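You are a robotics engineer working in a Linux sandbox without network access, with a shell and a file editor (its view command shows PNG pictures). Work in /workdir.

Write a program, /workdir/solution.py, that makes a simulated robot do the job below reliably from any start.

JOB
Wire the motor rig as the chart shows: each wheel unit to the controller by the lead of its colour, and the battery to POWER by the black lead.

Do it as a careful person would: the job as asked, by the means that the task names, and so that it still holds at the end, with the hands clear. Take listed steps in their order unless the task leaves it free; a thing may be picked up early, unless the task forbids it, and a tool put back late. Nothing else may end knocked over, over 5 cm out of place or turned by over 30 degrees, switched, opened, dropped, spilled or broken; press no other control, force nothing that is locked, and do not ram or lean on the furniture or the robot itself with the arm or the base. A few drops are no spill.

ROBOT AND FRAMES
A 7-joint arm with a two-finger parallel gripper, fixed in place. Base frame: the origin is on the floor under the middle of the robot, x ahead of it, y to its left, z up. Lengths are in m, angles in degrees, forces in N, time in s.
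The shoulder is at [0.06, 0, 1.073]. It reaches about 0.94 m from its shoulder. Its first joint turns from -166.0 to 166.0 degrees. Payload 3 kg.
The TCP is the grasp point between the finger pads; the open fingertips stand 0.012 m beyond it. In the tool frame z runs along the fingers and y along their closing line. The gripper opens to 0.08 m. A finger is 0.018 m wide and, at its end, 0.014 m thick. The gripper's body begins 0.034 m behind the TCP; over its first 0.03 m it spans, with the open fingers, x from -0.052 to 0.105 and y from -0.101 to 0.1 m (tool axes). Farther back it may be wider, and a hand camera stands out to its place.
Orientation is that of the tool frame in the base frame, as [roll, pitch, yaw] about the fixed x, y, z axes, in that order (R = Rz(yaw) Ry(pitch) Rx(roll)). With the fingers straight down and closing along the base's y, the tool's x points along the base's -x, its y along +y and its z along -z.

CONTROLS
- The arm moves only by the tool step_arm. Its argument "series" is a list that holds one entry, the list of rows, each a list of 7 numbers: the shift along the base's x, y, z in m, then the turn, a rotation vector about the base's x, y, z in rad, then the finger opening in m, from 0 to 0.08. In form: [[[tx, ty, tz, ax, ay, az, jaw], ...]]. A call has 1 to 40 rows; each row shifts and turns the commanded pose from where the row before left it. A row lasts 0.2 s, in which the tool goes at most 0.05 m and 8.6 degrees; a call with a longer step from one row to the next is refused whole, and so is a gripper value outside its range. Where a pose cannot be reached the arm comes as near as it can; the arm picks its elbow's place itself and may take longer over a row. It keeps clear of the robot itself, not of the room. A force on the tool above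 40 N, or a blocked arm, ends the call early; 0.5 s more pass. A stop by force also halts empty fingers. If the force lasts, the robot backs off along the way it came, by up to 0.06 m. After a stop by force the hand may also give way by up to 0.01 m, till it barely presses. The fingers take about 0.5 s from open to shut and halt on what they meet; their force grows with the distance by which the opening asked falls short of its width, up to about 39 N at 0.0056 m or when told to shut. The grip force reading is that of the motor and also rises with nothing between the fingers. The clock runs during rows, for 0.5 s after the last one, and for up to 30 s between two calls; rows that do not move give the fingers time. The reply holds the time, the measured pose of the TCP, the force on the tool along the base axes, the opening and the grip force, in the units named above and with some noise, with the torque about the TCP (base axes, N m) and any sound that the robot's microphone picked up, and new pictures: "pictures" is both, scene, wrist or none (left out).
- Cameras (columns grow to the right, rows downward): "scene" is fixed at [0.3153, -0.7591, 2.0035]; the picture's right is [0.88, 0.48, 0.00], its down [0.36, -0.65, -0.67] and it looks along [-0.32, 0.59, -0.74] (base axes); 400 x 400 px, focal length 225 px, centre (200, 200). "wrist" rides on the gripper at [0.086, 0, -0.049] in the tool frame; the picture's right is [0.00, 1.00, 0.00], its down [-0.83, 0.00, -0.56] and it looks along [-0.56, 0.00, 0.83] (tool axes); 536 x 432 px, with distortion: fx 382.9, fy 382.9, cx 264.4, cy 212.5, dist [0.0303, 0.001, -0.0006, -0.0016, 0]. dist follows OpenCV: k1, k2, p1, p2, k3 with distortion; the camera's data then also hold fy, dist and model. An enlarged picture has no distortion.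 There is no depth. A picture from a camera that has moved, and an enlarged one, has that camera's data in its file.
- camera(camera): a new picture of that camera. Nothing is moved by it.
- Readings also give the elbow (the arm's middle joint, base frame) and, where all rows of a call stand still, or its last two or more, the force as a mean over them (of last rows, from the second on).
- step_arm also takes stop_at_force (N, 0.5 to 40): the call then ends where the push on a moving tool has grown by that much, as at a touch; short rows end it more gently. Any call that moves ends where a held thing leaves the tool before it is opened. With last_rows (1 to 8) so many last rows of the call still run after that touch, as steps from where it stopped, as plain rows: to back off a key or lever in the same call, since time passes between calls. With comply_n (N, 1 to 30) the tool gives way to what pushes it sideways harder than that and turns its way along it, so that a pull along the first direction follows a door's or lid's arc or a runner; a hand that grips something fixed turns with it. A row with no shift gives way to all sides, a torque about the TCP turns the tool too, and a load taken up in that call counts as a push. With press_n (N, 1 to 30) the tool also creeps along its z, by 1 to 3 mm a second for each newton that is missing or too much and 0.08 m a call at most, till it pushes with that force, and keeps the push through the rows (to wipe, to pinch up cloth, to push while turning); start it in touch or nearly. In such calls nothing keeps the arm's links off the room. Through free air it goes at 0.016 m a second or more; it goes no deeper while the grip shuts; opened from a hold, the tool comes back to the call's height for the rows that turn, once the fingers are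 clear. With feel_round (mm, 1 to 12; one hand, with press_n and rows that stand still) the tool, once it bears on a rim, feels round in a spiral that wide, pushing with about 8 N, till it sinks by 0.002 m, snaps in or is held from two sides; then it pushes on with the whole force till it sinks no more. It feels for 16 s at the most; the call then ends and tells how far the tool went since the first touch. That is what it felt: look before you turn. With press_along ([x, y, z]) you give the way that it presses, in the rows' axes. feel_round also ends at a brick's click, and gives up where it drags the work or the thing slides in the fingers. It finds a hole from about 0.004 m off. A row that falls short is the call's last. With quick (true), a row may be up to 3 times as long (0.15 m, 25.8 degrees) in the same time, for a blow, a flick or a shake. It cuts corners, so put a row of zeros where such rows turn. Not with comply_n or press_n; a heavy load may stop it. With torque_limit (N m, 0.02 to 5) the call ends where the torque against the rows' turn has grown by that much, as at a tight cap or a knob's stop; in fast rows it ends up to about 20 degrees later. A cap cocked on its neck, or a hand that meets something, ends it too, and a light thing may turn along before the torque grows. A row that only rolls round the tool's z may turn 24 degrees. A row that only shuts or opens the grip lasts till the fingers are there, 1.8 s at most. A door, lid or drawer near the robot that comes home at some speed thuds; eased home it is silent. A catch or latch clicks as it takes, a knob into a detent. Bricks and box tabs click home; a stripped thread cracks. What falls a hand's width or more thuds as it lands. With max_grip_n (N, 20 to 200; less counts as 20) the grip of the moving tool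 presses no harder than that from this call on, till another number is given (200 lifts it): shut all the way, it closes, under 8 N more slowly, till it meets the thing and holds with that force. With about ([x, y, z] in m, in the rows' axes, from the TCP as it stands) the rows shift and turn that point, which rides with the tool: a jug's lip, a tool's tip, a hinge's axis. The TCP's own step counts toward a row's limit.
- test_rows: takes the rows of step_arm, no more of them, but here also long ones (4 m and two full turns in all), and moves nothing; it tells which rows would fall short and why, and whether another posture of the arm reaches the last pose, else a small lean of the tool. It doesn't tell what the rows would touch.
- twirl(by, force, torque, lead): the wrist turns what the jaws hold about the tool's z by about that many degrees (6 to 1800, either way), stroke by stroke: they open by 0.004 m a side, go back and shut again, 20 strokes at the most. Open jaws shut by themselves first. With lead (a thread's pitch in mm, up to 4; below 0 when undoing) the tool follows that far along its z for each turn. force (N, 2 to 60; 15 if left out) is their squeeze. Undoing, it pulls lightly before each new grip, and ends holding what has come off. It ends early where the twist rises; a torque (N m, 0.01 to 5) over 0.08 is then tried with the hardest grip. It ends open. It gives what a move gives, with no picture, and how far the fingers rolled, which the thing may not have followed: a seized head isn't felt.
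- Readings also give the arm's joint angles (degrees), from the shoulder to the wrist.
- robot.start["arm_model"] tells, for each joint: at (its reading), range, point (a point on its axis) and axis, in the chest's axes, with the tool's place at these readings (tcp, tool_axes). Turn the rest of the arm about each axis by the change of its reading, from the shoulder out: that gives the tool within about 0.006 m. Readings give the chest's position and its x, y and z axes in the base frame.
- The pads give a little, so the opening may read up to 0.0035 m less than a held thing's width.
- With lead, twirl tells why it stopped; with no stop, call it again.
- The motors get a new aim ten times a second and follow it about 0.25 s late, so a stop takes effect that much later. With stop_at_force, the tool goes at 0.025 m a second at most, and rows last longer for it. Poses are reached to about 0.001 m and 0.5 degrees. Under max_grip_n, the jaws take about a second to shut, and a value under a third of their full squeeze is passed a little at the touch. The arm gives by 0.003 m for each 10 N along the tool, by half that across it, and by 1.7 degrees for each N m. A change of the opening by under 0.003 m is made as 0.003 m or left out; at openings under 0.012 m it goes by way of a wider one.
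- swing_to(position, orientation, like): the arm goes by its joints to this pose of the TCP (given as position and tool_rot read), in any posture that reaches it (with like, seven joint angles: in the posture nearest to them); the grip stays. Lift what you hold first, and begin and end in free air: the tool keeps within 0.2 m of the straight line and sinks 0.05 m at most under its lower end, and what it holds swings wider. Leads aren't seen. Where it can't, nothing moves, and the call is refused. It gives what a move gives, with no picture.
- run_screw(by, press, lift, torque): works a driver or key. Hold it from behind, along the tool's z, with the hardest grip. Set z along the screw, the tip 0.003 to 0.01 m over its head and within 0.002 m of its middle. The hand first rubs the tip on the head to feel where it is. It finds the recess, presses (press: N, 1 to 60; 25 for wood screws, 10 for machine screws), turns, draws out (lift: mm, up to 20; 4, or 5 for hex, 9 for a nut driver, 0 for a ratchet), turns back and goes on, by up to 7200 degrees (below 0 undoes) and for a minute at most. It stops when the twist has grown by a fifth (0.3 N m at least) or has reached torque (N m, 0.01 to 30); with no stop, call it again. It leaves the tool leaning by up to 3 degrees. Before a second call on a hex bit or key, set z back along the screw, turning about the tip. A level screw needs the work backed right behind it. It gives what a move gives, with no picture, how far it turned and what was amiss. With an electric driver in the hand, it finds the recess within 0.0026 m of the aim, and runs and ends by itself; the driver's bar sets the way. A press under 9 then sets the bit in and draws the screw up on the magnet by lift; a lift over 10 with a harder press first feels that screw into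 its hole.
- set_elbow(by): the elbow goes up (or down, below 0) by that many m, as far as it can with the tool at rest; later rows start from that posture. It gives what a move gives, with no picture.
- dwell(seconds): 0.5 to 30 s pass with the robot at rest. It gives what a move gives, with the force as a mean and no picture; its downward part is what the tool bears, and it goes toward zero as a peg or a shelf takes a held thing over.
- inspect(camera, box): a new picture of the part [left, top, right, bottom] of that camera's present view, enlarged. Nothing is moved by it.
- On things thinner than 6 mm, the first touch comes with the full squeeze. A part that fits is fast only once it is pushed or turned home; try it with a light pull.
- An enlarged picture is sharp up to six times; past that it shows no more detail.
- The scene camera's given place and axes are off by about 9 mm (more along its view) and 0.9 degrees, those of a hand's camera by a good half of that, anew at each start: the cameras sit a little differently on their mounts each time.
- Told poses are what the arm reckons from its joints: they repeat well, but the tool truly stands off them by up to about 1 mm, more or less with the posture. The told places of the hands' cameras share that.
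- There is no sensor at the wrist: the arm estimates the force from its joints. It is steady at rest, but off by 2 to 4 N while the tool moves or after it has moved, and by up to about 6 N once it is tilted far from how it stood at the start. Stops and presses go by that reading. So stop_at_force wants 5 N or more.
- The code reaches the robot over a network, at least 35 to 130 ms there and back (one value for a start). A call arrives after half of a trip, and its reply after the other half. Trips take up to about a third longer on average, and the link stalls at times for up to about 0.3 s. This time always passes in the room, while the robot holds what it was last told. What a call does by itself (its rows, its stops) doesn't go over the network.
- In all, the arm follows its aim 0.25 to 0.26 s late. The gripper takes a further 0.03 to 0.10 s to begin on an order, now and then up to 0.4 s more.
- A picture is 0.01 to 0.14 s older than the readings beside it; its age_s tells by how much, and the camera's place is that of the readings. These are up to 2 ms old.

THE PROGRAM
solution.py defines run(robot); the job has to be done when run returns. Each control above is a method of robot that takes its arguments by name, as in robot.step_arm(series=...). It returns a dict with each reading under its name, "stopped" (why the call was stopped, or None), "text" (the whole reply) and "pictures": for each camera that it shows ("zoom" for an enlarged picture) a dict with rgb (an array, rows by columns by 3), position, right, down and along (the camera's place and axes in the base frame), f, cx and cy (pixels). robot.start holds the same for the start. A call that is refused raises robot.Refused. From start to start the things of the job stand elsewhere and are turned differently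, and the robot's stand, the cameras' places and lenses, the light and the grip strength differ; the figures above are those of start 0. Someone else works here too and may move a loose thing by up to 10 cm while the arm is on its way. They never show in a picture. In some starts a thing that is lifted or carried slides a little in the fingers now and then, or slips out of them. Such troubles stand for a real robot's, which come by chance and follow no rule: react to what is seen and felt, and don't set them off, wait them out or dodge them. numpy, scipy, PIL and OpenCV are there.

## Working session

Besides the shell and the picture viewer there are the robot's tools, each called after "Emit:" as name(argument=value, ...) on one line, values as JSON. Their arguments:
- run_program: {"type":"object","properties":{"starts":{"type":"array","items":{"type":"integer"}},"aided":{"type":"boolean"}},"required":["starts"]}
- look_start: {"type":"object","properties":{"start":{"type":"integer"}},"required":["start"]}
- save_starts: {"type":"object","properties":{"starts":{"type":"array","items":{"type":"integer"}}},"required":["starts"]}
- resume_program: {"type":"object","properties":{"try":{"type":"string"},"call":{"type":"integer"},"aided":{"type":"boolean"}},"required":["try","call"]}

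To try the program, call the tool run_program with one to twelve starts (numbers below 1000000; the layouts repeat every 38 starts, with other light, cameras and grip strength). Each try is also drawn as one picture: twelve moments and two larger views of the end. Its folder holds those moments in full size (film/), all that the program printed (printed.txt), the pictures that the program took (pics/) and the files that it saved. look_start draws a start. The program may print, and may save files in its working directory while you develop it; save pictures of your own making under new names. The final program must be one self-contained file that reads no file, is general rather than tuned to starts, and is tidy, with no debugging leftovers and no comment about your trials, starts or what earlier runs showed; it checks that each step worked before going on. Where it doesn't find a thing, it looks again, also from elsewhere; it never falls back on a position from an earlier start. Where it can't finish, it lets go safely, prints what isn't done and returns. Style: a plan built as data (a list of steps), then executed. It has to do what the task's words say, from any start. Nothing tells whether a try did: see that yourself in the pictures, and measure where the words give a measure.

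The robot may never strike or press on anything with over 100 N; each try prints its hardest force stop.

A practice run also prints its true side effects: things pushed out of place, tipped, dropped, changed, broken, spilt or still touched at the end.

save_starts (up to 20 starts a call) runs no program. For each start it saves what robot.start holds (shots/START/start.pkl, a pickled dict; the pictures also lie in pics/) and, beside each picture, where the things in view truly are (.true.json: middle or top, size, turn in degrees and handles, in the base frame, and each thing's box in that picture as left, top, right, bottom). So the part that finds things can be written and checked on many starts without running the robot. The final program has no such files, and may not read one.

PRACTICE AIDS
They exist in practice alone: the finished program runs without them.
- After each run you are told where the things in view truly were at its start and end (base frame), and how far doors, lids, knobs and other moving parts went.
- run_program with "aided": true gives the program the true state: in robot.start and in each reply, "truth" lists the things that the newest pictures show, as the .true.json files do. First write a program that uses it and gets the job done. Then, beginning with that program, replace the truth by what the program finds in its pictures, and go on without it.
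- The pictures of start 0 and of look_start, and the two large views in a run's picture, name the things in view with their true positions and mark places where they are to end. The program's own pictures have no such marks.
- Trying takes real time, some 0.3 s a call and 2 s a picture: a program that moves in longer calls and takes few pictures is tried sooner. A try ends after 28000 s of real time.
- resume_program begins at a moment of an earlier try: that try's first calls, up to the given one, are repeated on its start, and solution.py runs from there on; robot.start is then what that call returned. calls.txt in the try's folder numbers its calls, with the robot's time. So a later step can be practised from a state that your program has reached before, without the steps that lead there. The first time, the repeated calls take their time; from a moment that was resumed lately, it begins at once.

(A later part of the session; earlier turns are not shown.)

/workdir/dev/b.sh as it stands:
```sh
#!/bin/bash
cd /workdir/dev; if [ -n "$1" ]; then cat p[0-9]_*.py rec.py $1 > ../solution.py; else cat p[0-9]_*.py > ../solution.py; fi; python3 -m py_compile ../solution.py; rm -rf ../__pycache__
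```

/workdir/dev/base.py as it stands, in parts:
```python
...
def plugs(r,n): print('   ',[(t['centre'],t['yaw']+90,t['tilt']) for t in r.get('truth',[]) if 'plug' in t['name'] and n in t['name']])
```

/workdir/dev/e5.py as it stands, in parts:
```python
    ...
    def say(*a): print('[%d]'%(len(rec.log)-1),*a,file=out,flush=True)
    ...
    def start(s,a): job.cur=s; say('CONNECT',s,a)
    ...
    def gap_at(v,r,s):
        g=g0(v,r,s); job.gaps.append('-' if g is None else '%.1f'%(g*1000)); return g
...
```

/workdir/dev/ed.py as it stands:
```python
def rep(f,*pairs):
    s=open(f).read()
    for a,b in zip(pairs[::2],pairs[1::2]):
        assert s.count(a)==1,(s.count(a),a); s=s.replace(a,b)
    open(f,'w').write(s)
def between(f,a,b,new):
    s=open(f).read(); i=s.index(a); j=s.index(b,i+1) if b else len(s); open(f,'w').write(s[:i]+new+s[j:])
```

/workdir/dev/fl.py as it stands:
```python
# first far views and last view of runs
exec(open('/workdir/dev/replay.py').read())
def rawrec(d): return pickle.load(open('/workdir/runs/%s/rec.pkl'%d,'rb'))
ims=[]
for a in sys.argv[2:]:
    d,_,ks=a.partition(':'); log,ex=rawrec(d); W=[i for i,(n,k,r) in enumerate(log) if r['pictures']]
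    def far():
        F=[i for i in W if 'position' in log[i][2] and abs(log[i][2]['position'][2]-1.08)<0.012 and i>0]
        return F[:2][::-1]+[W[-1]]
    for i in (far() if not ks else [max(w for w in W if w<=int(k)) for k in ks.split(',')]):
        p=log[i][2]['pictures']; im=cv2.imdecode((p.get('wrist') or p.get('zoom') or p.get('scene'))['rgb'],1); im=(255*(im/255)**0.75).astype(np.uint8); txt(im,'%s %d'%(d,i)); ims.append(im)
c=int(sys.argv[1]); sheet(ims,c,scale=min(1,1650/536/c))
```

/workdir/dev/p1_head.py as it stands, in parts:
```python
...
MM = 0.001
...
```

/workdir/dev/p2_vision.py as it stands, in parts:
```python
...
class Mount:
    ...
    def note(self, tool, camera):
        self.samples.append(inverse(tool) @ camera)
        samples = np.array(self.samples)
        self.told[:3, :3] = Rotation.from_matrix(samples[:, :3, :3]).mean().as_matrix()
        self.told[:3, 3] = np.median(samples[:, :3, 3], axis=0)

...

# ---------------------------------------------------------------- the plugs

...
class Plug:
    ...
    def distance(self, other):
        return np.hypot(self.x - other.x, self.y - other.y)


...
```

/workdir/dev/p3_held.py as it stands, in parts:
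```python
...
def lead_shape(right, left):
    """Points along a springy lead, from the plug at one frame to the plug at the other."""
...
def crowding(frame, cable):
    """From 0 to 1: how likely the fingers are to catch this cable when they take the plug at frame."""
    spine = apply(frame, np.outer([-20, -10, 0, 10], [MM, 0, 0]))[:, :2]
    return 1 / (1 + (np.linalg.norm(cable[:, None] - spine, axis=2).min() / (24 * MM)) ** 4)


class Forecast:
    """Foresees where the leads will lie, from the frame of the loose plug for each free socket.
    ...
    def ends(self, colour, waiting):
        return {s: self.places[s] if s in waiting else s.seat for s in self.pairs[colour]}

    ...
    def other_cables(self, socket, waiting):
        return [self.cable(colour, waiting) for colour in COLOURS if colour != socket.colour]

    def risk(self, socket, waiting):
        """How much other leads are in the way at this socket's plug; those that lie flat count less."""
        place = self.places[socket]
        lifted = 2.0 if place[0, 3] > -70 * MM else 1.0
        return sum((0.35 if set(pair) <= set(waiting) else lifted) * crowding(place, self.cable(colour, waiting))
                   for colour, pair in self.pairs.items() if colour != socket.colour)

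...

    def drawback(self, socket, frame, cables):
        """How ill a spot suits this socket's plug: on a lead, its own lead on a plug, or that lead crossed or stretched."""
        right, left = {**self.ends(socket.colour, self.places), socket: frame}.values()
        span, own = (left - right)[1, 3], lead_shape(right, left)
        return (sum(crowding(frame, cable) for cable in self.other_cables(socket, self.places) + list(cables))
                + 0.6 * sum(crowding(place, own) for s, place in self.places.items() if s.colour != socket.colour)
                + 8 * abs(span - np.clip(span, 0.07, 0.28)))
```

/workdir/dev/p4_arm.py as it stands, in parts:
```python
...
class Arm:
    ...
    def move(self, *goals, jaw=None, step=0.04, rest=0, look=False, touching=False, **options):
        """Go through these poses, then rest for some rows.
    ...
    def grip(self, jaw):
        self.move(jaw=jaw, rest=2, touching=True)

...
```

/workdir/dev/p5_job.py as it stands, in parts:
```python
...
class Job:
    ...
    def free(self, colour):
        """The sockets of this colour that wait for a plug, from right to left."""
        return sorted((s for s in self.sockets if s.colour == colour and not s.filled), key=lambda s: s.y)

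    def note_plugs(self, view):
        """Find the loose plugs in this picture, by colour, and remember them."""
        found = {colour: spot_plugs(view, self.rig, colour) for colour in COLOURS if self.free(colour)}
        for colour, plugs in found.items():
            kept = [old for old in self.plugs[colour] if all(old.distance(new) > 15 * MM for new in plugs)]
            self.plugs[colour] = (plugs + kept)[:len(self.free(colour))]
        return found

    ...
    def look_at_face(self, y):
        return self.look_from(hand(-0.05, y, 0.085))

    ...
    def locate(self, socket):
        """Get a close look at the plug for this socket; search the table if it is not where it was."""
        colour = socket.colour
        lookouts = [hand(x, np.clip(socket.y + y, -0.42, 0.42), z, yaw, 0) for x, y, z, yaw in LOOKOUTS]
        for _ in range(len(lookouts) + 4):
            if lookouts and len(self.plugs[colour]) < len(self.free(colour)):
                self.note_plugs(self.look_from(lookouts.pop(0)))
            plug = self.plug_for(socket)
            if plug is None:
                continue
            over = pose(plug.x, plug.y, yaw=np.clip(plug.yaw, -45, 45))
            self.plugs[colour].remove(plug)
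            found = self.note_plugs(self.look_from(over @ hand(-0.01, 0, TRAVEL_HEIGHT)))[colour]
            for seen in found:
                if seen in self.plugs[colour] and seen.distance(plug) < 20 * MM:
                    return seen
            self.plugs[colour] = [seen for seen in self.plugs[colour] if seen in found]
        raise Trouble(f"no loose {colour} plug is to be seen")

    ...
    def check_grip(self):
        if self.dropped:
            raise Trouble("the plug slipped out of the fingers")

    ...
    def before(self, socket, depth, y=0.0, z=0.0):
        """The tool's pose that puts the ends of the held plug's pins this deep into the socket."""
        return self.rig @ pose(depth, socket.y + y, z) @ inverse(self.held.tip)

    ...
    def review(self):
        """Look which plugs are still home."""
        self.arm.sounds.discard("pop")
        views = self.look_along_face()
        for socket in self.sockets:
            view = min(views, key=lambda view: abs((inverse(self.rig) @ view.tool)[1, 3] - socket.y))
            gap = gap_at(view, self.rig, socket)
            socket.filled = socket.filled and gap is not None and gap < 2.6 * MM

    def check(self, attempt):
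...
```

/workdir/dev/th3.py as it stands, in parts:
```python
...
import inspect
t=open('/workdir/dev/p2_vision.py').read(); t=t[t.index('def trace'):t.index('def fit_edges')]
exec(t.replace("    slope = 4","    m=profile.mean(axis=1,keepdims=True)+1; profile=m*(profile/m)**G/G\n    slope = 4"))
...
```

Emit:
run_program(starts=[1,6,13,8,9,11,12,14,15,16,17,18], aided=true)

```text
start 1: the program ran to its end; ended at 317 s after 175 calls; force stops 0; side effects: none; picture: runs/014_start1/film.png
truly, at the start (base frame, m): red motor lead middle [0.265, 0.38, 0.743]; red motor plug middle [0.335, 0.494, 0.747], turned -54.0 degrees; red motor plug middle [0.394, 0.413, 0.747], turned -54.0 degrees; green motor lead middle [0.337, 0.255, 0.744]; green motor plug middle [0.413, 0.364, 0.747], turned -56.0 degrees; green motor plug middle [0.468, 0.278, 0.747], turned -52.0 degrees; blue motor lead middle [0.121, 0.436, 0.743]; black power lead middle [0.444, 0.228, 0.743]; black power plug middle [0.507, 0.345, 0.747], turned -51.0 degrees; black power plug middle [0.572, 0.269, 0.747], turned -51.0 degrees; wiring chart middle [0.71, 0.504, 0.873], turned -45.0 degrees
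truly, at the end (base frame, m): red motor lead middle [0.306, 0.432, 0.758]; red motor plug middle [0.352, 0.558, 0.78], turned -45.0 degrees; red motor plug middle [0.427, 0.483, 0.78], turned -45.0 degrees; green motor lead middle [0.447, 0.299, 0.758]; green motor plug middle [0.46, 0.45, 0.78], turned -45.0 degrees; green motor plug middle [0.6, 0.31, 0.78], turned -45.0 degrees; blue motor lead middle [0.317, 0.451, 0.764]; blue motor plug middle [0.282, 0.628, 0.78], turned -45.0 degrees; blue motor plug middle [0.492, 0.418, 0.78], turned -45.0 degrees; black power lead middle [0.522, 0.227, 0.759]; black power plug middle [0.525, 0.385, 0.78], turned -45.0 degrees; black power plug middle [0.678, 0.233, 0.78], turned -45.0 degrees
filled 8 7:aside 52:aside | 1.0 1.0 0.2 0.2 0.2 1.0 -0.2 0.2

start 6: the program ran to its end; ended at 320 s after 170 calls; force stops 0; side effects: none; picture: runs/014_start6/film.png
truly, at the start (base frame, m): red motor lead middle [0.346, 0.493, 0.743]; green motor lead middle [0.343, 0.445, 0.744]; blue motor lead middle [0.224, 0.61, 0.743]; black power lead middle [0.406, 0.261, 0.742]; black power plug middle [0.467, 0.38, 0.747], turned -49.0 degrees; black power plug middle [0.533, 0.305, 0.747], turned -49.0 degrees
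truly, at the end (base frame, m): red motor lead middle [0.359, 0.53, 0.76]; red motor plug middle [0.388, 0.664, 0.78], turned -45.0 degrees; red motor plug middle [0.463, 0.589, 0.78], turned -45.0 degrees; green motor lead middle [0.484, 0.403, 0.758]; green motor plug middle [0.495, 0.556, 0.78], turned -45.0 degrees; green motor plug middle [0.635, 0.416, 0.78], turned -45.0 degrees; blue motor lead middle [0.352, 0.558, 0.763]; blue motor plug middle [0.317, 0.734, 0.78], turned -45.0 degrees; blue motor plug middle [0.528, 0.524, 0.78], turned -45.0 degrees; black power lead middle [0.555, 0.335, 0.758]; black power plug middle [0.561, 0.491, 0.78], turned -45.0 degrees; black power plug middle [0.713, 0.339, 0.78], turned -45.0 degrees
filled 8 44:aside 128:search3 | 0.2 0.8 0.5 -0.2 1.0 0.8 0.5 0.5

start 13: the program ran to its end; ended at 290 s after 160 calls; force stops 0; side effects: none; picture: runs/014_start13/film.png
truly, at the start (base frame, m): red motor lead middle [0.18, 0.548, 0.744]; red motor plug middle [0.289, 0.639, 0.747], turned -84.0 degrees; red motor plug middle [0.3, 0.539, 0.747], turned -84.0 degrees; green motor lead middle [0.35, 0.383, 0.743]; green motor plug middle [0.402, 0.506, 0.747], turned -45.0 degrees; green motor plug middle [0.473, 0.435, 0.747], turned -45.0 degrees; blue motor lead middle [0.092, 0.48, 0.741]; blue motor plug middle [0.151, 0.6, 0.747], turned -48.0 degrees; blue motor plug middle [0.218, 0.525, 0.747], turned -48.0 degrees; black power lead middle [0.4, 0.254, 0.743]; black power plug middle [0.466, 0.37, 0.747], turned -52.0 degrees; black power plug middle [0.528, 0.292, 0.747], turned -52.0 degrees
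truly, at the end (base frame, m): red motor lead middle [0.261, 0.558, 0.759]; red motor plug middle [0.281, 0.699, 0.78], turned -45.0 degrees; red motor plug middle [0.356, 0.624, 0.78], turned -45.0 degrees; green motor lead middle [0.376, 0.442, 0.758]; green motor plug middle [0.389, 0.592, 0.78], turned -45.0 degrees; green motor plug middle [0.529, 0.452, 0.78], turned -45.0 degrees; blue motor lead middle [0.246, 0.595, 0.76]; blue motor plug middle [0.211, 0.77, 0.78], turned -45.0 degrees; blue motor plug middle [0.422, 0.559, 0.78], turned -45.0 degrees; black power lead middle [0.448, 0.371, 0.759]; black power plug middle [0.454, 0.527, 0.78], turned -45.0 degrees; black power plug middle [0.607, 0.374, 0.78], turned -45.0 degrees
filled 8 39:feel | 0.8 1.2 0.5 0.2 0.8 0.8 1.2 0.8

start 8: the program ran to its end; ended at 334 s after 180 calls; force stops 0; side effects: none; picture: runs/014_start8/film.png
truly, at the start (base frame, m): red motor lead middle [0.323, 0.413, 0.743]; green motor lead middle [0.485, 0.31, 0.743]; green motor plug middle [0.59, 0.393, 0.747], turned -30.0 degrees; blue motor lead middle [0.229, 0.589, 0.743]; black power lead middle [0.591, 0.145, 0.743]; black power plug middle [0.554, 0.273, 0.747], turned -6.0 degrees; black power plug middle [0.654, 0.263, 0.747], turned -6.0 degrees
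truly, at the end (base frame, m): red motor lead middle [0.343, 0.537, 0.757]; red motor plug middle [0.388, 0.664, 0.78], turned -45.0 degrees; red motor plug middle [0.463, 0.589, 0.78], turned -45.0 degrees; green motor lead middle [0.482, 0.406, 0.758]; green motor plug middle [0.495, 0.556, 0.78], turned -45.0 degrees; green motor plug middle [0.635, 0.416, 0.78], turned -45.0 degrees; blue motor lead middle [0.352, 0.557, 0.764]; blue motor plug middle [0.317, 0.734, 0.78], turned -45.0 degrees; blue motor plug middle [0.528, 0.524, 0.78], turned -45.0 degrees; black power lead middle [0.555, 0.336, 0.76]; black power plug middle [0.561, 0.491, 0.78], turned -45.0 degrees; black power plug middle [0.713, 0.338, 0.78], turned -45.0 degrees
filled 8 62:aside 114:plug has slid too far in | 0.2 0.2 0.8 0.0 1.2 0.0 -0.2 0.0

start 9: the program ran to its end; ended at 376 s after 207 calls; force stops 0; side effects: none; picture: runs/014_start9/film.png
truly, at the start (base frame, m): red motor lead middle [0.392, 0.41, 0.743]; red motor plug middle [0.475, 0.515, 0.747], turned -60.0 degrees; red motor plug middle [0.525, 0.429, 0.747], turned -60.0 degrees; green motor lead middle [0.584, 0.208, 0.743]; green motor plug middle [0.585, 0.341, 0.747], turned -22.0 degrees; green motor plug middle [0.677, 0.302, 0.747], turned -23.0 degrees; blue motor lead middle [0.269, 0.492, 0.743]; blue motor plug middle [0.316, 0.617, 0.747], turned -43.0 degrees; blue motor plug middle [0.39, 0.549, 0.747], turned -43.0 degrees; black power lead middle [0.531, 0.143, 0.743]; black power plug middle [0.535, 0.275, 0.747], turned -22.0 degrees; black power plug middle [0.627, 0.238, 0.747], turned -24.0 degrees
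truly, at the end (base frame, m): red motor lead middle [0.414, 0.467, 0.757]; red motor plug middle [0.459, 0.593, 0.78], turned -45.0 degrees; red motor plug middle [0.534, 0.518, 0.78], turned -45.0 degrees; green motor lead middle [0.552, 0.335, 0.76]; green motor plug middle [0.566, 0.485, 0.78], turned -45.0 degrees; green motor plug middle [0.706, 0.345, 0.78], turned -45.0 degrees; blue motor lead middle [0.423, 0.487, 0.763]; blue motor plug middle [0.388, 0.664, 0.78], turned -45.0 degrees; blue motor plug middle [0.599, 0.453, 0.78], turned -45.0 degrees; black power lead middle [0.627, 0.264, 0.758]; black power plug middle [0.631, 0.421, 0.78], turned -45.0 degrees; black power plug middle [0.784, 0.268, 0.78], turned -45.0 degrees
filled 8 14:plug has slid too far in 110:aside 126:plug has slid too far in 190:not every plug is home 191:press | 0.5 0.2 0.8 1.0 0.8 0.8 0.8 0.8

start 11: the program ran to its end; ended at 304 s after 166 calls; force stops 0; side effects: none; picture: runs/014_start11/film.png
truly, at the start (base frame, m): red motor lead middle [0.469, 0.302, 0.743]; red motor plug middle [0.51, 0.43, 0.747], turned -40.0 degrees; red motor plug middle [0.587, 0.366, 0.747], turned -40.0 degrees; green motor lead middle [0.571, 0.335, 0.743]; green motor plug middle [0.628, 0.455, 0.747], turned -48.0 degrees; green motor plug middle [0.696, 0.381, 0.747], turned -48.0 degrees; blue motor lead middle [0.281, 0.484, 0.743]; blue motor plug middle [0.341, 0.604, 0.747], turned -48.0 degrees; blue motor plug middle [0.407, 0.529, 0.747], turned -48.0 degrees; black power lead middle [0.59, 0.119, 0.741]; black power plug middle [0.614, 0.25, 0.747], turned -32.0 degrees
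truly, at the end (base frame, m): red motor lead middle [0.448, 0.503, 0.758]; red motor plug middle [0.494, 0.628, 0.78], turned -45.0 degrees; red motor plug middle [0.569, 0.554, 0.78], turned -45.0 degrees; green motor lead middle [0.588, 0.371, 0.758]; green motor plug middle [0.601, 0.521, 0.78], turned -45.0 degrees; green motor plug middle [0.741, 0.381, 0.78], turned -45.0 degrees; blue motor lead middle [0.459, 0.524, 0.761]; blue motor plug middle [0.423, 0.699, 0.78], turned -45.0 degrees; blue motor plug middle [0.634, 0.488, 0.78], turned -45.0 degrees; black power lead middle [0.661, 0.3, 0.759]; black power plug middle [0.666, 0.456, 0.78], turned -45.0 degrees; black power plug middle [0.819, 0.303, 0.78], turned -45.0 degrees
filled 8 25:aside | 0.2 1.0 0.2 0.2 0.8 0.8 0.2 0.2

start 12: the program ran to its end; ended at 289 s after 159 calls; force stops 0; side effects: none; picture: runs/014_start12/film.png
truly, at the start (base frame, m): red motor lead middle [0.331, 0.426, 0.743]; red motor plug middle [0.403, 0.539, 0.747], turned -54.0 degrees; red motor plug middle [0.461, 0.458, 0.747], turned -54.0 degrees; green motor lead middle [0.413, 0.332, 0.743]; green motor plug middle [0.502, 0.431, 0.747], turned -64.0 degrees; green motor plug middle [0.546, 0.342, 0.747], turned -64.0 degrees; blue motor lead middle [0.212, 0.459, 0.742]; blue motor plug middle [0.263, 0.583, 0.747], turned -44.0 degrees; blue motor plug middle [0.334, 0.513, 0.747], turned -44.0 degrees; black power lead middle [0.571, 0.219, 0.743]; black power plug middle [0.642, 0.333, 0.747], turned -54.0 degrees; black power plug middle [0.701, 0.252, 0.747], turned -54.0 degrees
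truly, at the end (base frame, m): red motor lead middle [0.377, 0.502, 0.757]; red motor plug middle [0.423, 0.628, 0.779], turned -45.0 degrees; red motor plug middle [0.498, 0.553, 0.78], turned -45.0 degrees; green motor lead middle [0.517, 0.371, 0.758]; green motor plug middle [0.531, 0.521, 0.78], turned -45.0 degrees; green motor plug middle [0.671, 0.381, 0.78], turned -45.0 degrees; blue motor lead middle [0.388, 0.522, 0.764]; blue motor plug middle [0.352, 0.699, 0.78], turned -45.0 degrees; blue motor plug middle [0.563, 0.488, 0.78], turned -45.0 degrees; black power lead middle [0.59, 0.3, 0.759]; black power plug middle [0.596, 0.456, 0.78], turned -45.0 degrees; black power plug middle [0.749, 0.303, 0.78], turned -45.0 degrees
filled 8 | 0.2 1.2 0.2 1.0 0.0 0.0 0.0 1.0

start 14: the program ran to its end; ended at 300 s after 167 calls; force stops 0; side effects: none; picture: runs/014_start14/film.png
truly, at the start (base frame, m): red motor lead middle [0.338, 0.497, 0.743]; green motor lead middle [0.412, 0.393, 0.743]; blue motor lead middle [0.199, 0.567, 0.743]; black power lead middle [0.604, 0.289, 0.743]; black power plug middle [0.722, 0.353, 0.747], turned -40.0 degrees
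truly, at the end (base frame, m): red motor lead middle [0.378, 0.572, 0.758]; red motor plug middle [0.423, 0.699, 0.78], turned -45.0 degrees; red motor plug middle [0.498, 0.624, 0.78], turned -45.0 degrees; green motor lead middle [0.517, 0.442, 0.758]; green motor plug middle [0.53, 0.592, 0.78], turned -45.0 degrees; green motor plug middle [0.671, 0.452, 0.78], turned -45.0 degrees; blue motor lead middle [0.387, 0.593, 0.764]; blue motor plug middle [0.352, 0.77, 0.78], turned -45.0 degrees; blue motor plug middle [0.563, 0.559, 0.78], turned -45.0 degrees; black power lead middle [0.59, 0.371, 0.759]; black power plug middle [0.596, 0.527, 0.78], turned -45.0 degrees; black power plug middle [0.749, 0.374, 0.78], turned -45.0 degrees
filled 8 44:aside | 1.0 0.2 0.5 0.5 0.8 0.0 0.0 1.2

start 15: the program ran to its end; ended at 302 s after 166 calls; force stops 0; side effects: none; picture: runs/014_start15/film.png
truly, at the start (base frame, m): red motor lead middle [0.316, 0.386, 0.743]; red motor plug middle [0.339, 0.517, 0.747], turned -32.0 degrees; red motor plug middle [0.424, 0.464, 0.747], turned -32.0 degrees; green motor lead middle [0.472, 0.278, 0.743]; green motor plug middle [0.443, 0.408, 0.747], turned -10.0 degrees; green motor plug middle [0.542, 0.392, 0.747], turned -10.0 degrees; blue motor lead middle [0.189, 0.615, 0.743]; blue motor plug middle [0.322, 0.635, 0.747], turned -60.0 degrees; black power lead middle [0.63, 0.212, 0.743]; black power plug middle [0.68, 0.336, 0.747], turned -43.0 degrees; black power plug middle [0.752, 0.267, 0.747], turned -44.0 degrees
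truly, at the end (base frame, m): red motor lead middle [0.337, 0.543, 0.757]; red motor plug middle [0.388, 0.664, 0.78], turned -45.0 degrees; red motor plug middle [0.463, 0.589, 0.78], turned -45.0 degrees; green motor lead middle [0.482, 0.406, 0.758]; green motor plug middle [0.495, 0.556, 0.78], turned -45.0 degrees; green motor plug middle [0.635, 0.416, 0.78], turned -45.0 degrees; blue motor lead middle [0.351, 0.559, 0.764]; blue motor plug middle [0.317, 0.734, 0.78], turned -45.0 degrees; blue motor plug middle [0.528, 0.524, 0.78], turned -45.0 degrees; black power lead middle [0.555, 0.336, 0.759]; black power plug middle [0.56, 0.491, 0.78], turned -45.0 degrees; black power plug middle [0.713, 0.339, 0.78], turned -45.0 degrees
filled 8 25:aside | 0.8 0.5 1.2 1.0 1.0 0.5 0.0 1.8

start 16: the program ran to its end; ended at 328 s after 178 calls; force stops 0; side effects: none; picture: runs/014_start16/film.png
truly, at the start (base frame, m): red motor lead middle [0.386, 0.347, 0.743]; red motor plug middle [0.38, 0.481, 0.747], turned -19.0 degrees; red motor plug middle [0.474, 0.448, 0.747], turned -19.0 degrees; green motor lead middle [0.533, 0.257, 0.743]; green motor plug middle [0.519, 0.389, 0.747], turned -16.0 degrees; green motor plug middle [0.615, 0.361, 0.747], turned -16.0 degrees; blue motor lead middle [0.156, 0.503, 0.742]; blue motor plug middle [0.25, 0.599, 0.747], turned -66.0 degrees; blue motor plug middle [0.29, 0.507, 0.747], turned -66.0 degrees; black power lead middle [0.52, 0.177, 0.744]; black power plug middle [0.581, 0.295, 0.747], turned -49.0 degrees; black power plug middle [0.646, 0.219, 0.747], turned -49.0 degrees
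truly, at the end (base frame, m): red motor lead middle [0.374, 0.506, 0.757]; red motor plug middle [0.423, 0.628, 0.78], turned -45.0 degrees; red motor plug middle [0.498, 0.553, 0.78], turned -45.0 degrees; green motor lead middle [0.521, 0.367, 0.758]; green motor plug middle [0.531, 0.521, 0.78], turned -45.0 degrees; green motor plug middle [0.671, 0.381, 0.78], turned -45.0 degrees; blue motor lead middle [0.387, 0.523, 0.764]; blue motor plug middle [0.352, 0.699, 0.78], turned -45.0 degrees; blue motor plug middle [0.563, 0.488, 0.78], turned -45.0 degrees; black power lead middle [0.59, 0.3, 0.76]; black power plug middle [0.596, 0.456, 0.78], turned -45.0 degrees; black power plug middle [0.749, 0.303, 0.78], turned -45.0 degrees
filled 8 26:aside 71:aside 119:search2 | 0.8 1.2 1.0 0.5 0.8 0.8 -0.2 0.8

start 17: the program ran to its end; ended at 313 s after 171 calls; force stops 0; side effects: none; picture: runs/014_start17/film.png
truly, at the start (base frame, m): red motor lead middle [0.317, 0.479, 0.743]; green motor lead middle [0.406, 0.327, 0.743]; green motor plug middle [0.539, 0.313, 0.747], turned -74.0 degrees; blue motor lead middle [0.193, 0.638, 0.743]; black power lead middle [0.6, 0.14, 0.743]; black power plug middle [0.642, 0.267, 0.747], turned -40.0 degrees; black power plug middle [0.719, 0.203, 0.747], turned -40.0 degrees
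truly, at the end (base frame, m): red motor lead middle [0.378, 0.502, 0.758]; red motor plug middle [0.423, 0.628, 0.78], turned -45.0 degrees; red motor plug middle [0.498, 0.553, 0.78], turned -45.0 degrees; green motor lead middle [0.517, 0.37, 0.758]; green motor plug middle [0.531, 0.521, 0.78], turned -45.0 degrees; green motor plug middle [0.671, 0.381, 0.78], turned -45.0 degrees; blue motor lead middle [0.388, 0.522, 0.764]; blue motor plug middle [0.352, 0.699, 0.78], turned -45.0 degrees; blue motor plug middle [0.563, 0.488, 0.78], turned -45.0 degrees; black power lead middle [0.59, 0.3, 0.759]; black power plug middle [0.596, 0.456, 0.78], turned -45.0 degrees; black power plug middle [0.749, 0.303, 0.78], turned -45.0 degrees
filled 8 141:plug has slid too far in | 0.8 0.8 1.5 0.5 0.8 0.0 0.2 1.5

start 18: the program ran to its end; ended at 296 s after 160 calls; force stops 0; side effects: none; picture: runs/014_start18/film.png
truly, at the start (base frame, m): red motor lead middle [0.243, 0.441, 0.743]; red motor plug middle [0.305, 0.559, 0.747], turned -50.0 degrees; red motor plug middle [0.37, 0.483, 0.747], turned -50.0 degrees; green motor lead middle [0.34, 0.285, 0.743]; green motor plug middle [0.37, 0.415, 0.747], turned -35.0 degrees; green motor plug middle [0.452, 0.358, 0.747], turned -35.0 degrees; blue motor lead middle [0.019, 0.46, 0.74]; black power lead middle [0.287, 0.177, 0.737]; black power plug middle [0.353, 0.293, 0.747], turned -52.0 degrees; black power plug middle [0.415, 0.214, 0.747], turned -51.0 degrees; wiring chart middle [0.533, 0.704, 0.873], turned -39.0 degrees
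truly, at the end (base frame, m): red motor lead middle [0.24, 0.499, 0.758]; red motor plug middle [0.281, 0.628, 0.78], turned -45.0 degrees; red motor plug middle [0.356, 0.553, 0.78], turned -45.0 degrees; green motor lead middle [0.423, 0.37, 0.765]; green motor plug middle [0.529, 0.381, 0.78], turned -45.0 degrees; green motor plug middle [0.389, 0.52, 0.78], turned -43.0 degrees; blue motor lead middle [0.245, 0.523, 0.764]; blue motor plug middle [0.211, 0.699, 0.78], turned -45.0 degrees; blue motor plug middle [0.422, 0.488, 0.78], turned -45.0 degrees; black power lead middle [0.464, 0.29, 0.758]; black power plug middle [0.454, 0.456, 0.78], turned -45.0 degrees; black power plug middle [0.607, 0.303, 0.78], turned -45.0 degrees
filled 8 101:search3 | 0.2 0.8 0.5 0.2 0.8 0.2 0.2 0.5
```

```bash
cd /workdir/dev; grep -v "^\[[0-9]*\]        " ../runs/014_start18/log.txt | grep -A5 "CONNECT green\|rig" | cut -c1-250; grep -B1 -A3 "^\[126\]" ../runs/014_start6/log.txt | cut -c1-200;  grep -B1 -A2 "^\[118\]" ../runs/014_start16/log.txt | cut -c1-200; sed -n '/\[190\]/,$p' ../runs/014_start9/log.txt | cut -c1-120; python3 fl.py 3 014_start18:99,100,101,999 014_start6:126 014_start9:191
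```

```text
[7] rig [413.63 515.56 780.34] 45.02 mount [ 0.46 -2.64 -2.15 -0.24 -0.33  0.62] 
 red(-53.6 7.4 yaw -2 s0.91)(-45.5 107.0 yaw -2 s0.89) green(-84.0 -138.6 yaw 11 s0.95)(-101.2 -40.4 yaw 11 s0.95) blue(-207.2 164.4 yaw -11 s0.95)(-186.0 262.2 yaw -13 s0.92) black(-200.1 -115.2 yaw -8 s0.94)(-211.7 -214.2 yaw -7 s0.87)
[7] CONNECT blue lead to the wheel unit 0
[8]   saw blue (-186.5 262.6 yaw -12 s0.96) [-186.7  262.4  -33.5  -12.     0. ] [-208.   164.8  -33.5  -12.     0. ]
[12]   picked 0.0192 34.3 [  1.54   0.   -11.56   0.01   0.     0.  ] cover 0.00
[14]   hold [  1.77  -0.14 -11.21  -1.42   0.08  -0.39] err [ 0.01 -0.19  0.24] 0.6 yaw 1.0
--
[79] CONNECT green lead to the controller 0
[80]   saw green (-75.0 -134.7 yaw 34 s0.96) [-101.3  -39.5  -33.3   21.     0. ] [ -75.1 -135.   -33.2   35.     0. ]
[84]   picked 0.0192 34.0 [  2.04   0.   -11.37   0.17   0.     0.  ] cover 0.00
[86]   hold [  1.93   0.16 -11.15  -1.66  -0.07   0.49] err [ 0.86 -0.27  0.55] 0.0 yaw -1.0
[98] CONNECT green lead to the wheel unit 0
[99]   saw green [-99.1 -36.  -33.3  -8.    0. ] [-13.6  21.3  -0.4  -0.    0. ]
[100]   saw green (-101.3 -40.3 yaw -21 EDGE s0.79) [-99.1 -36.  -33.3  -8.    0. ] [-13.6  21.3  -0.4  -0.    0. ]
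[101]   saw green (-98.7 -35.9 yaw -8 s0.94) [-99.1 -36.  -33.3  -8.    0. ] [-13.6  21.3  -0.4  -0.    0. ]
[105]   picked 0.0192 34.0 [  1.24   0.   -12.09  -0.09   0.     0.  ] cover 0.00
[107]   hold [  1.98   0.14 -12.31  -0.1   -0.04   0.97] err [-0.    0.07  0.52] -0.1 yaw -1.0
[125] CONNECT red lead to the controller 0
[126]   saw red (-151.6 43.1 yaw 72 s0.89) [-149.7   42.6  -32.4   72.     0. ]
[127]   saw red (-41.5 134.0 yaw 20 s0.95) (-151.0 42.9 yaw 72 s0.94) [-40.8 134.5 -32.5  20.    0. ] [-149.7   42.6  -32.4   72.     0. ]
[128]   saw red (-151.4 42.9 yaw 72 s0.95) (-42.2 134.0 yaw 20 s0.95) (-52.5 124.7 yaw 7 EDGE s0.73) [-40.8 134.5 -32.5  20.    0. ] [-149.7   42.6  -32.4   72.     0. ]
[132]   picked 0.0191 33.0 [  2.03   0.   -11.87   0.07   0.     0.  ] cover 0.00
[117] CONNECT black lead to the controller 0
[118]   saw black (-145.0 -271.1 yaw -4 s0.94) (-158.9 -125.1 yaw 29 s0.87) [-159.6 -125.6  -33.1   28.     2. ] [-144.7 -270.6  -33.    -4.     0. ]
[119]   saw black (-158.7 -125.3 yaw 28 s0.87) [-159.6 -125.6  -33.1   28.     2. ]
[123]   picked 0.0132 36.6 [  2.18   0.   -11.11   0.18   0.     0.  ] cover 0.00
[190]   TROUBLE in check not every plug is home
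[190] CONNECT green lead to the wheel unit 0
[191]   PRESS HOME 0.001
[195]        [ 8.  -0.4  0. ] F [-9.   1.8  3.8] 
[196]        [ 8.  -0.4 -0. ] F [-12.9   1.7   4.7] 
[197]        [ 8.1 -0.4 -0.1] F [-19.1   3.8   6.5] 
[198]        [ 8.1 -0.3 -0.1] F [-26.2   4.5   8.4] 
```

View /workdir/pics/m.png

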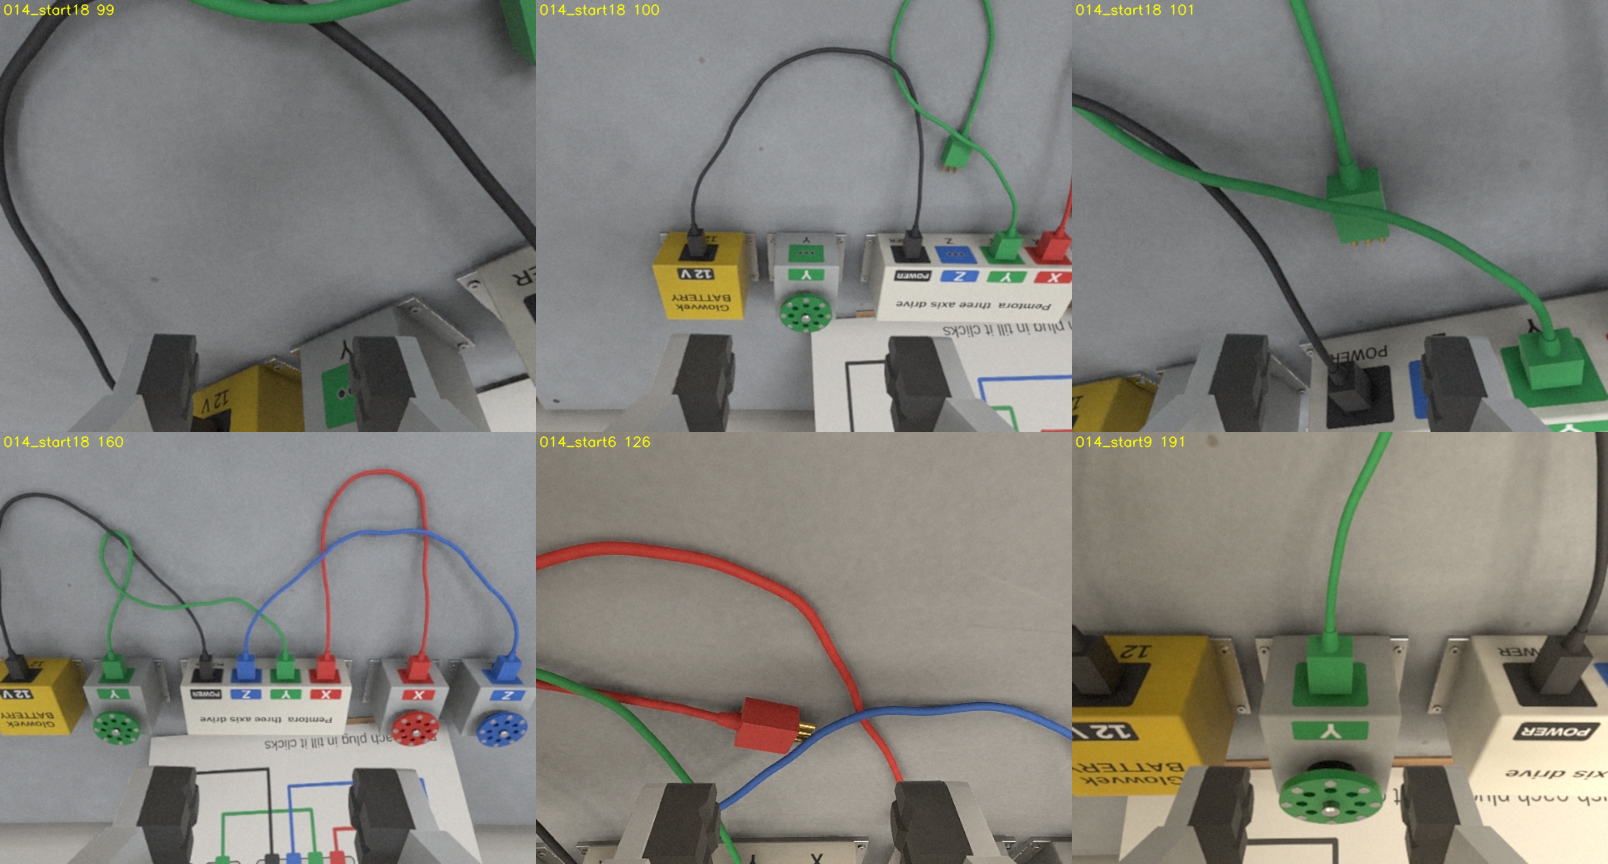

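```bash
cd /workdir/dev && python3 - <<'E'
exec(open('ed.py').read())
f='p5_job.py'
rep(f,'''            kept = [old for old in self.plugs[colour] if all(old.distance(new) > 15 * MM for new in plugs)]
            self.plugs[colour] = (plugs + kept)[:len(self.free(colour))]
''','''            count, known = len(self.free(colour)), self.plugs[colour]
            del plugs[count:]
            for plug in plugs:
                same = min(known, key=plug.distance, default=None)
                if same and (plug.distance(same) < 25 * MM or len(known) + len(plugs) > count):
                    known.remove(same)
            self.plugs[colour] = (plugs + known)[:count]
''','if seen in self.plugs[colour] and seen.distance(plug) < 20 * MM:','if seen.distance(plug) < 20 * MM:',
'self.plugs[colour] = [seen for seen in self.plugs[colour] if seen in found]','self.plugs[colour] = found',
'''            gap = gap_at(view, self.rig, socket)
            socket.filled = socket.filled and gap is not None and gap < 2.6 * MM
''','''            if socket.filled and not is_home(view, self.rig, socket):
                socket.filled = is_home(self.look_at_face(socket.y), self.rig, socket)
''')
rep('p2_vision.py','''# ---------------------------------------------------------------- the plugs''','''def is_home(view, rig, socket):
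    gap = gap_at(view, rig, socket)
    return gap is not None and gap < 2.4 * MM


# ---------------------------------------------------------------- the plugs''')
between('p3_held.py','    def drawback',None,'''    def drawback(self, socket, frame, cables):
        """How ill a spot suits this socket's plug: on a lead, its own lead on a plug, or that lead out of shape."""
        right, left = {**self.ends(socket.colour, self.places), socket: frame}.values()
        span, own = (left - right)[:2, 3], lead_shape(right, left)
        return (sum(crowding(frame, cable) for cable in self.other_cables(socket, self.places) + list(cables))
                + 0.6 * sum(crowding(place, own) for s, place in self.places.items() if s.colour != socket.colour)
                + np.abs(span - np.clip(span, [-0.08, 0.07], [0.08, 0.28])) @ [3, 8])


''')
E
cat > e6x.py <<'E'
LIMIT=1100
def tweak(job):
    rng=np.random.default_rng(int(np.asarray(job.arm.robot.start['pictures']['wrist']['rgb']).sum())%100000); arm=job.arm
    def drop(tag):
        job.note('DROP'+tag); job.say('  DROP',tag); arm.grip(0.03); arm.grip(0.0); job.check_grip()
    if rng.random()<MIX:
        job.note('RANDOM')
        def order(F):
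            S=list(F.places); O=[[S[i] for i in rng.permutation(len(S))] for _ in range(30)]
            return max(O,key=lambda o:sum(min(F.risk(s,o[i:]),1) for i,s in enumerate(o)))
        Forecast.order=order; Forecast.moves_aside=lambda F,o:[]
        return
    p0=job.present
    def present(s):
        k=rng.integers(4) if rng.random()<0.35 else -1
        if k==0: drop('lift')
        if k==1: arm.move(job.before(s,-0.045,z=0.03)); drop('carry')
        p0(s)
        if k==2: drop('45')
        if k==3: arm.move(job.before(s,-0.004),step=0.01); drop('face')
    job.present=present
E
(cat e5.py; echo MIX=0.4; cat e6x.py) > e6.py; bash b.sh e6.py
```

```text
(no output)
```

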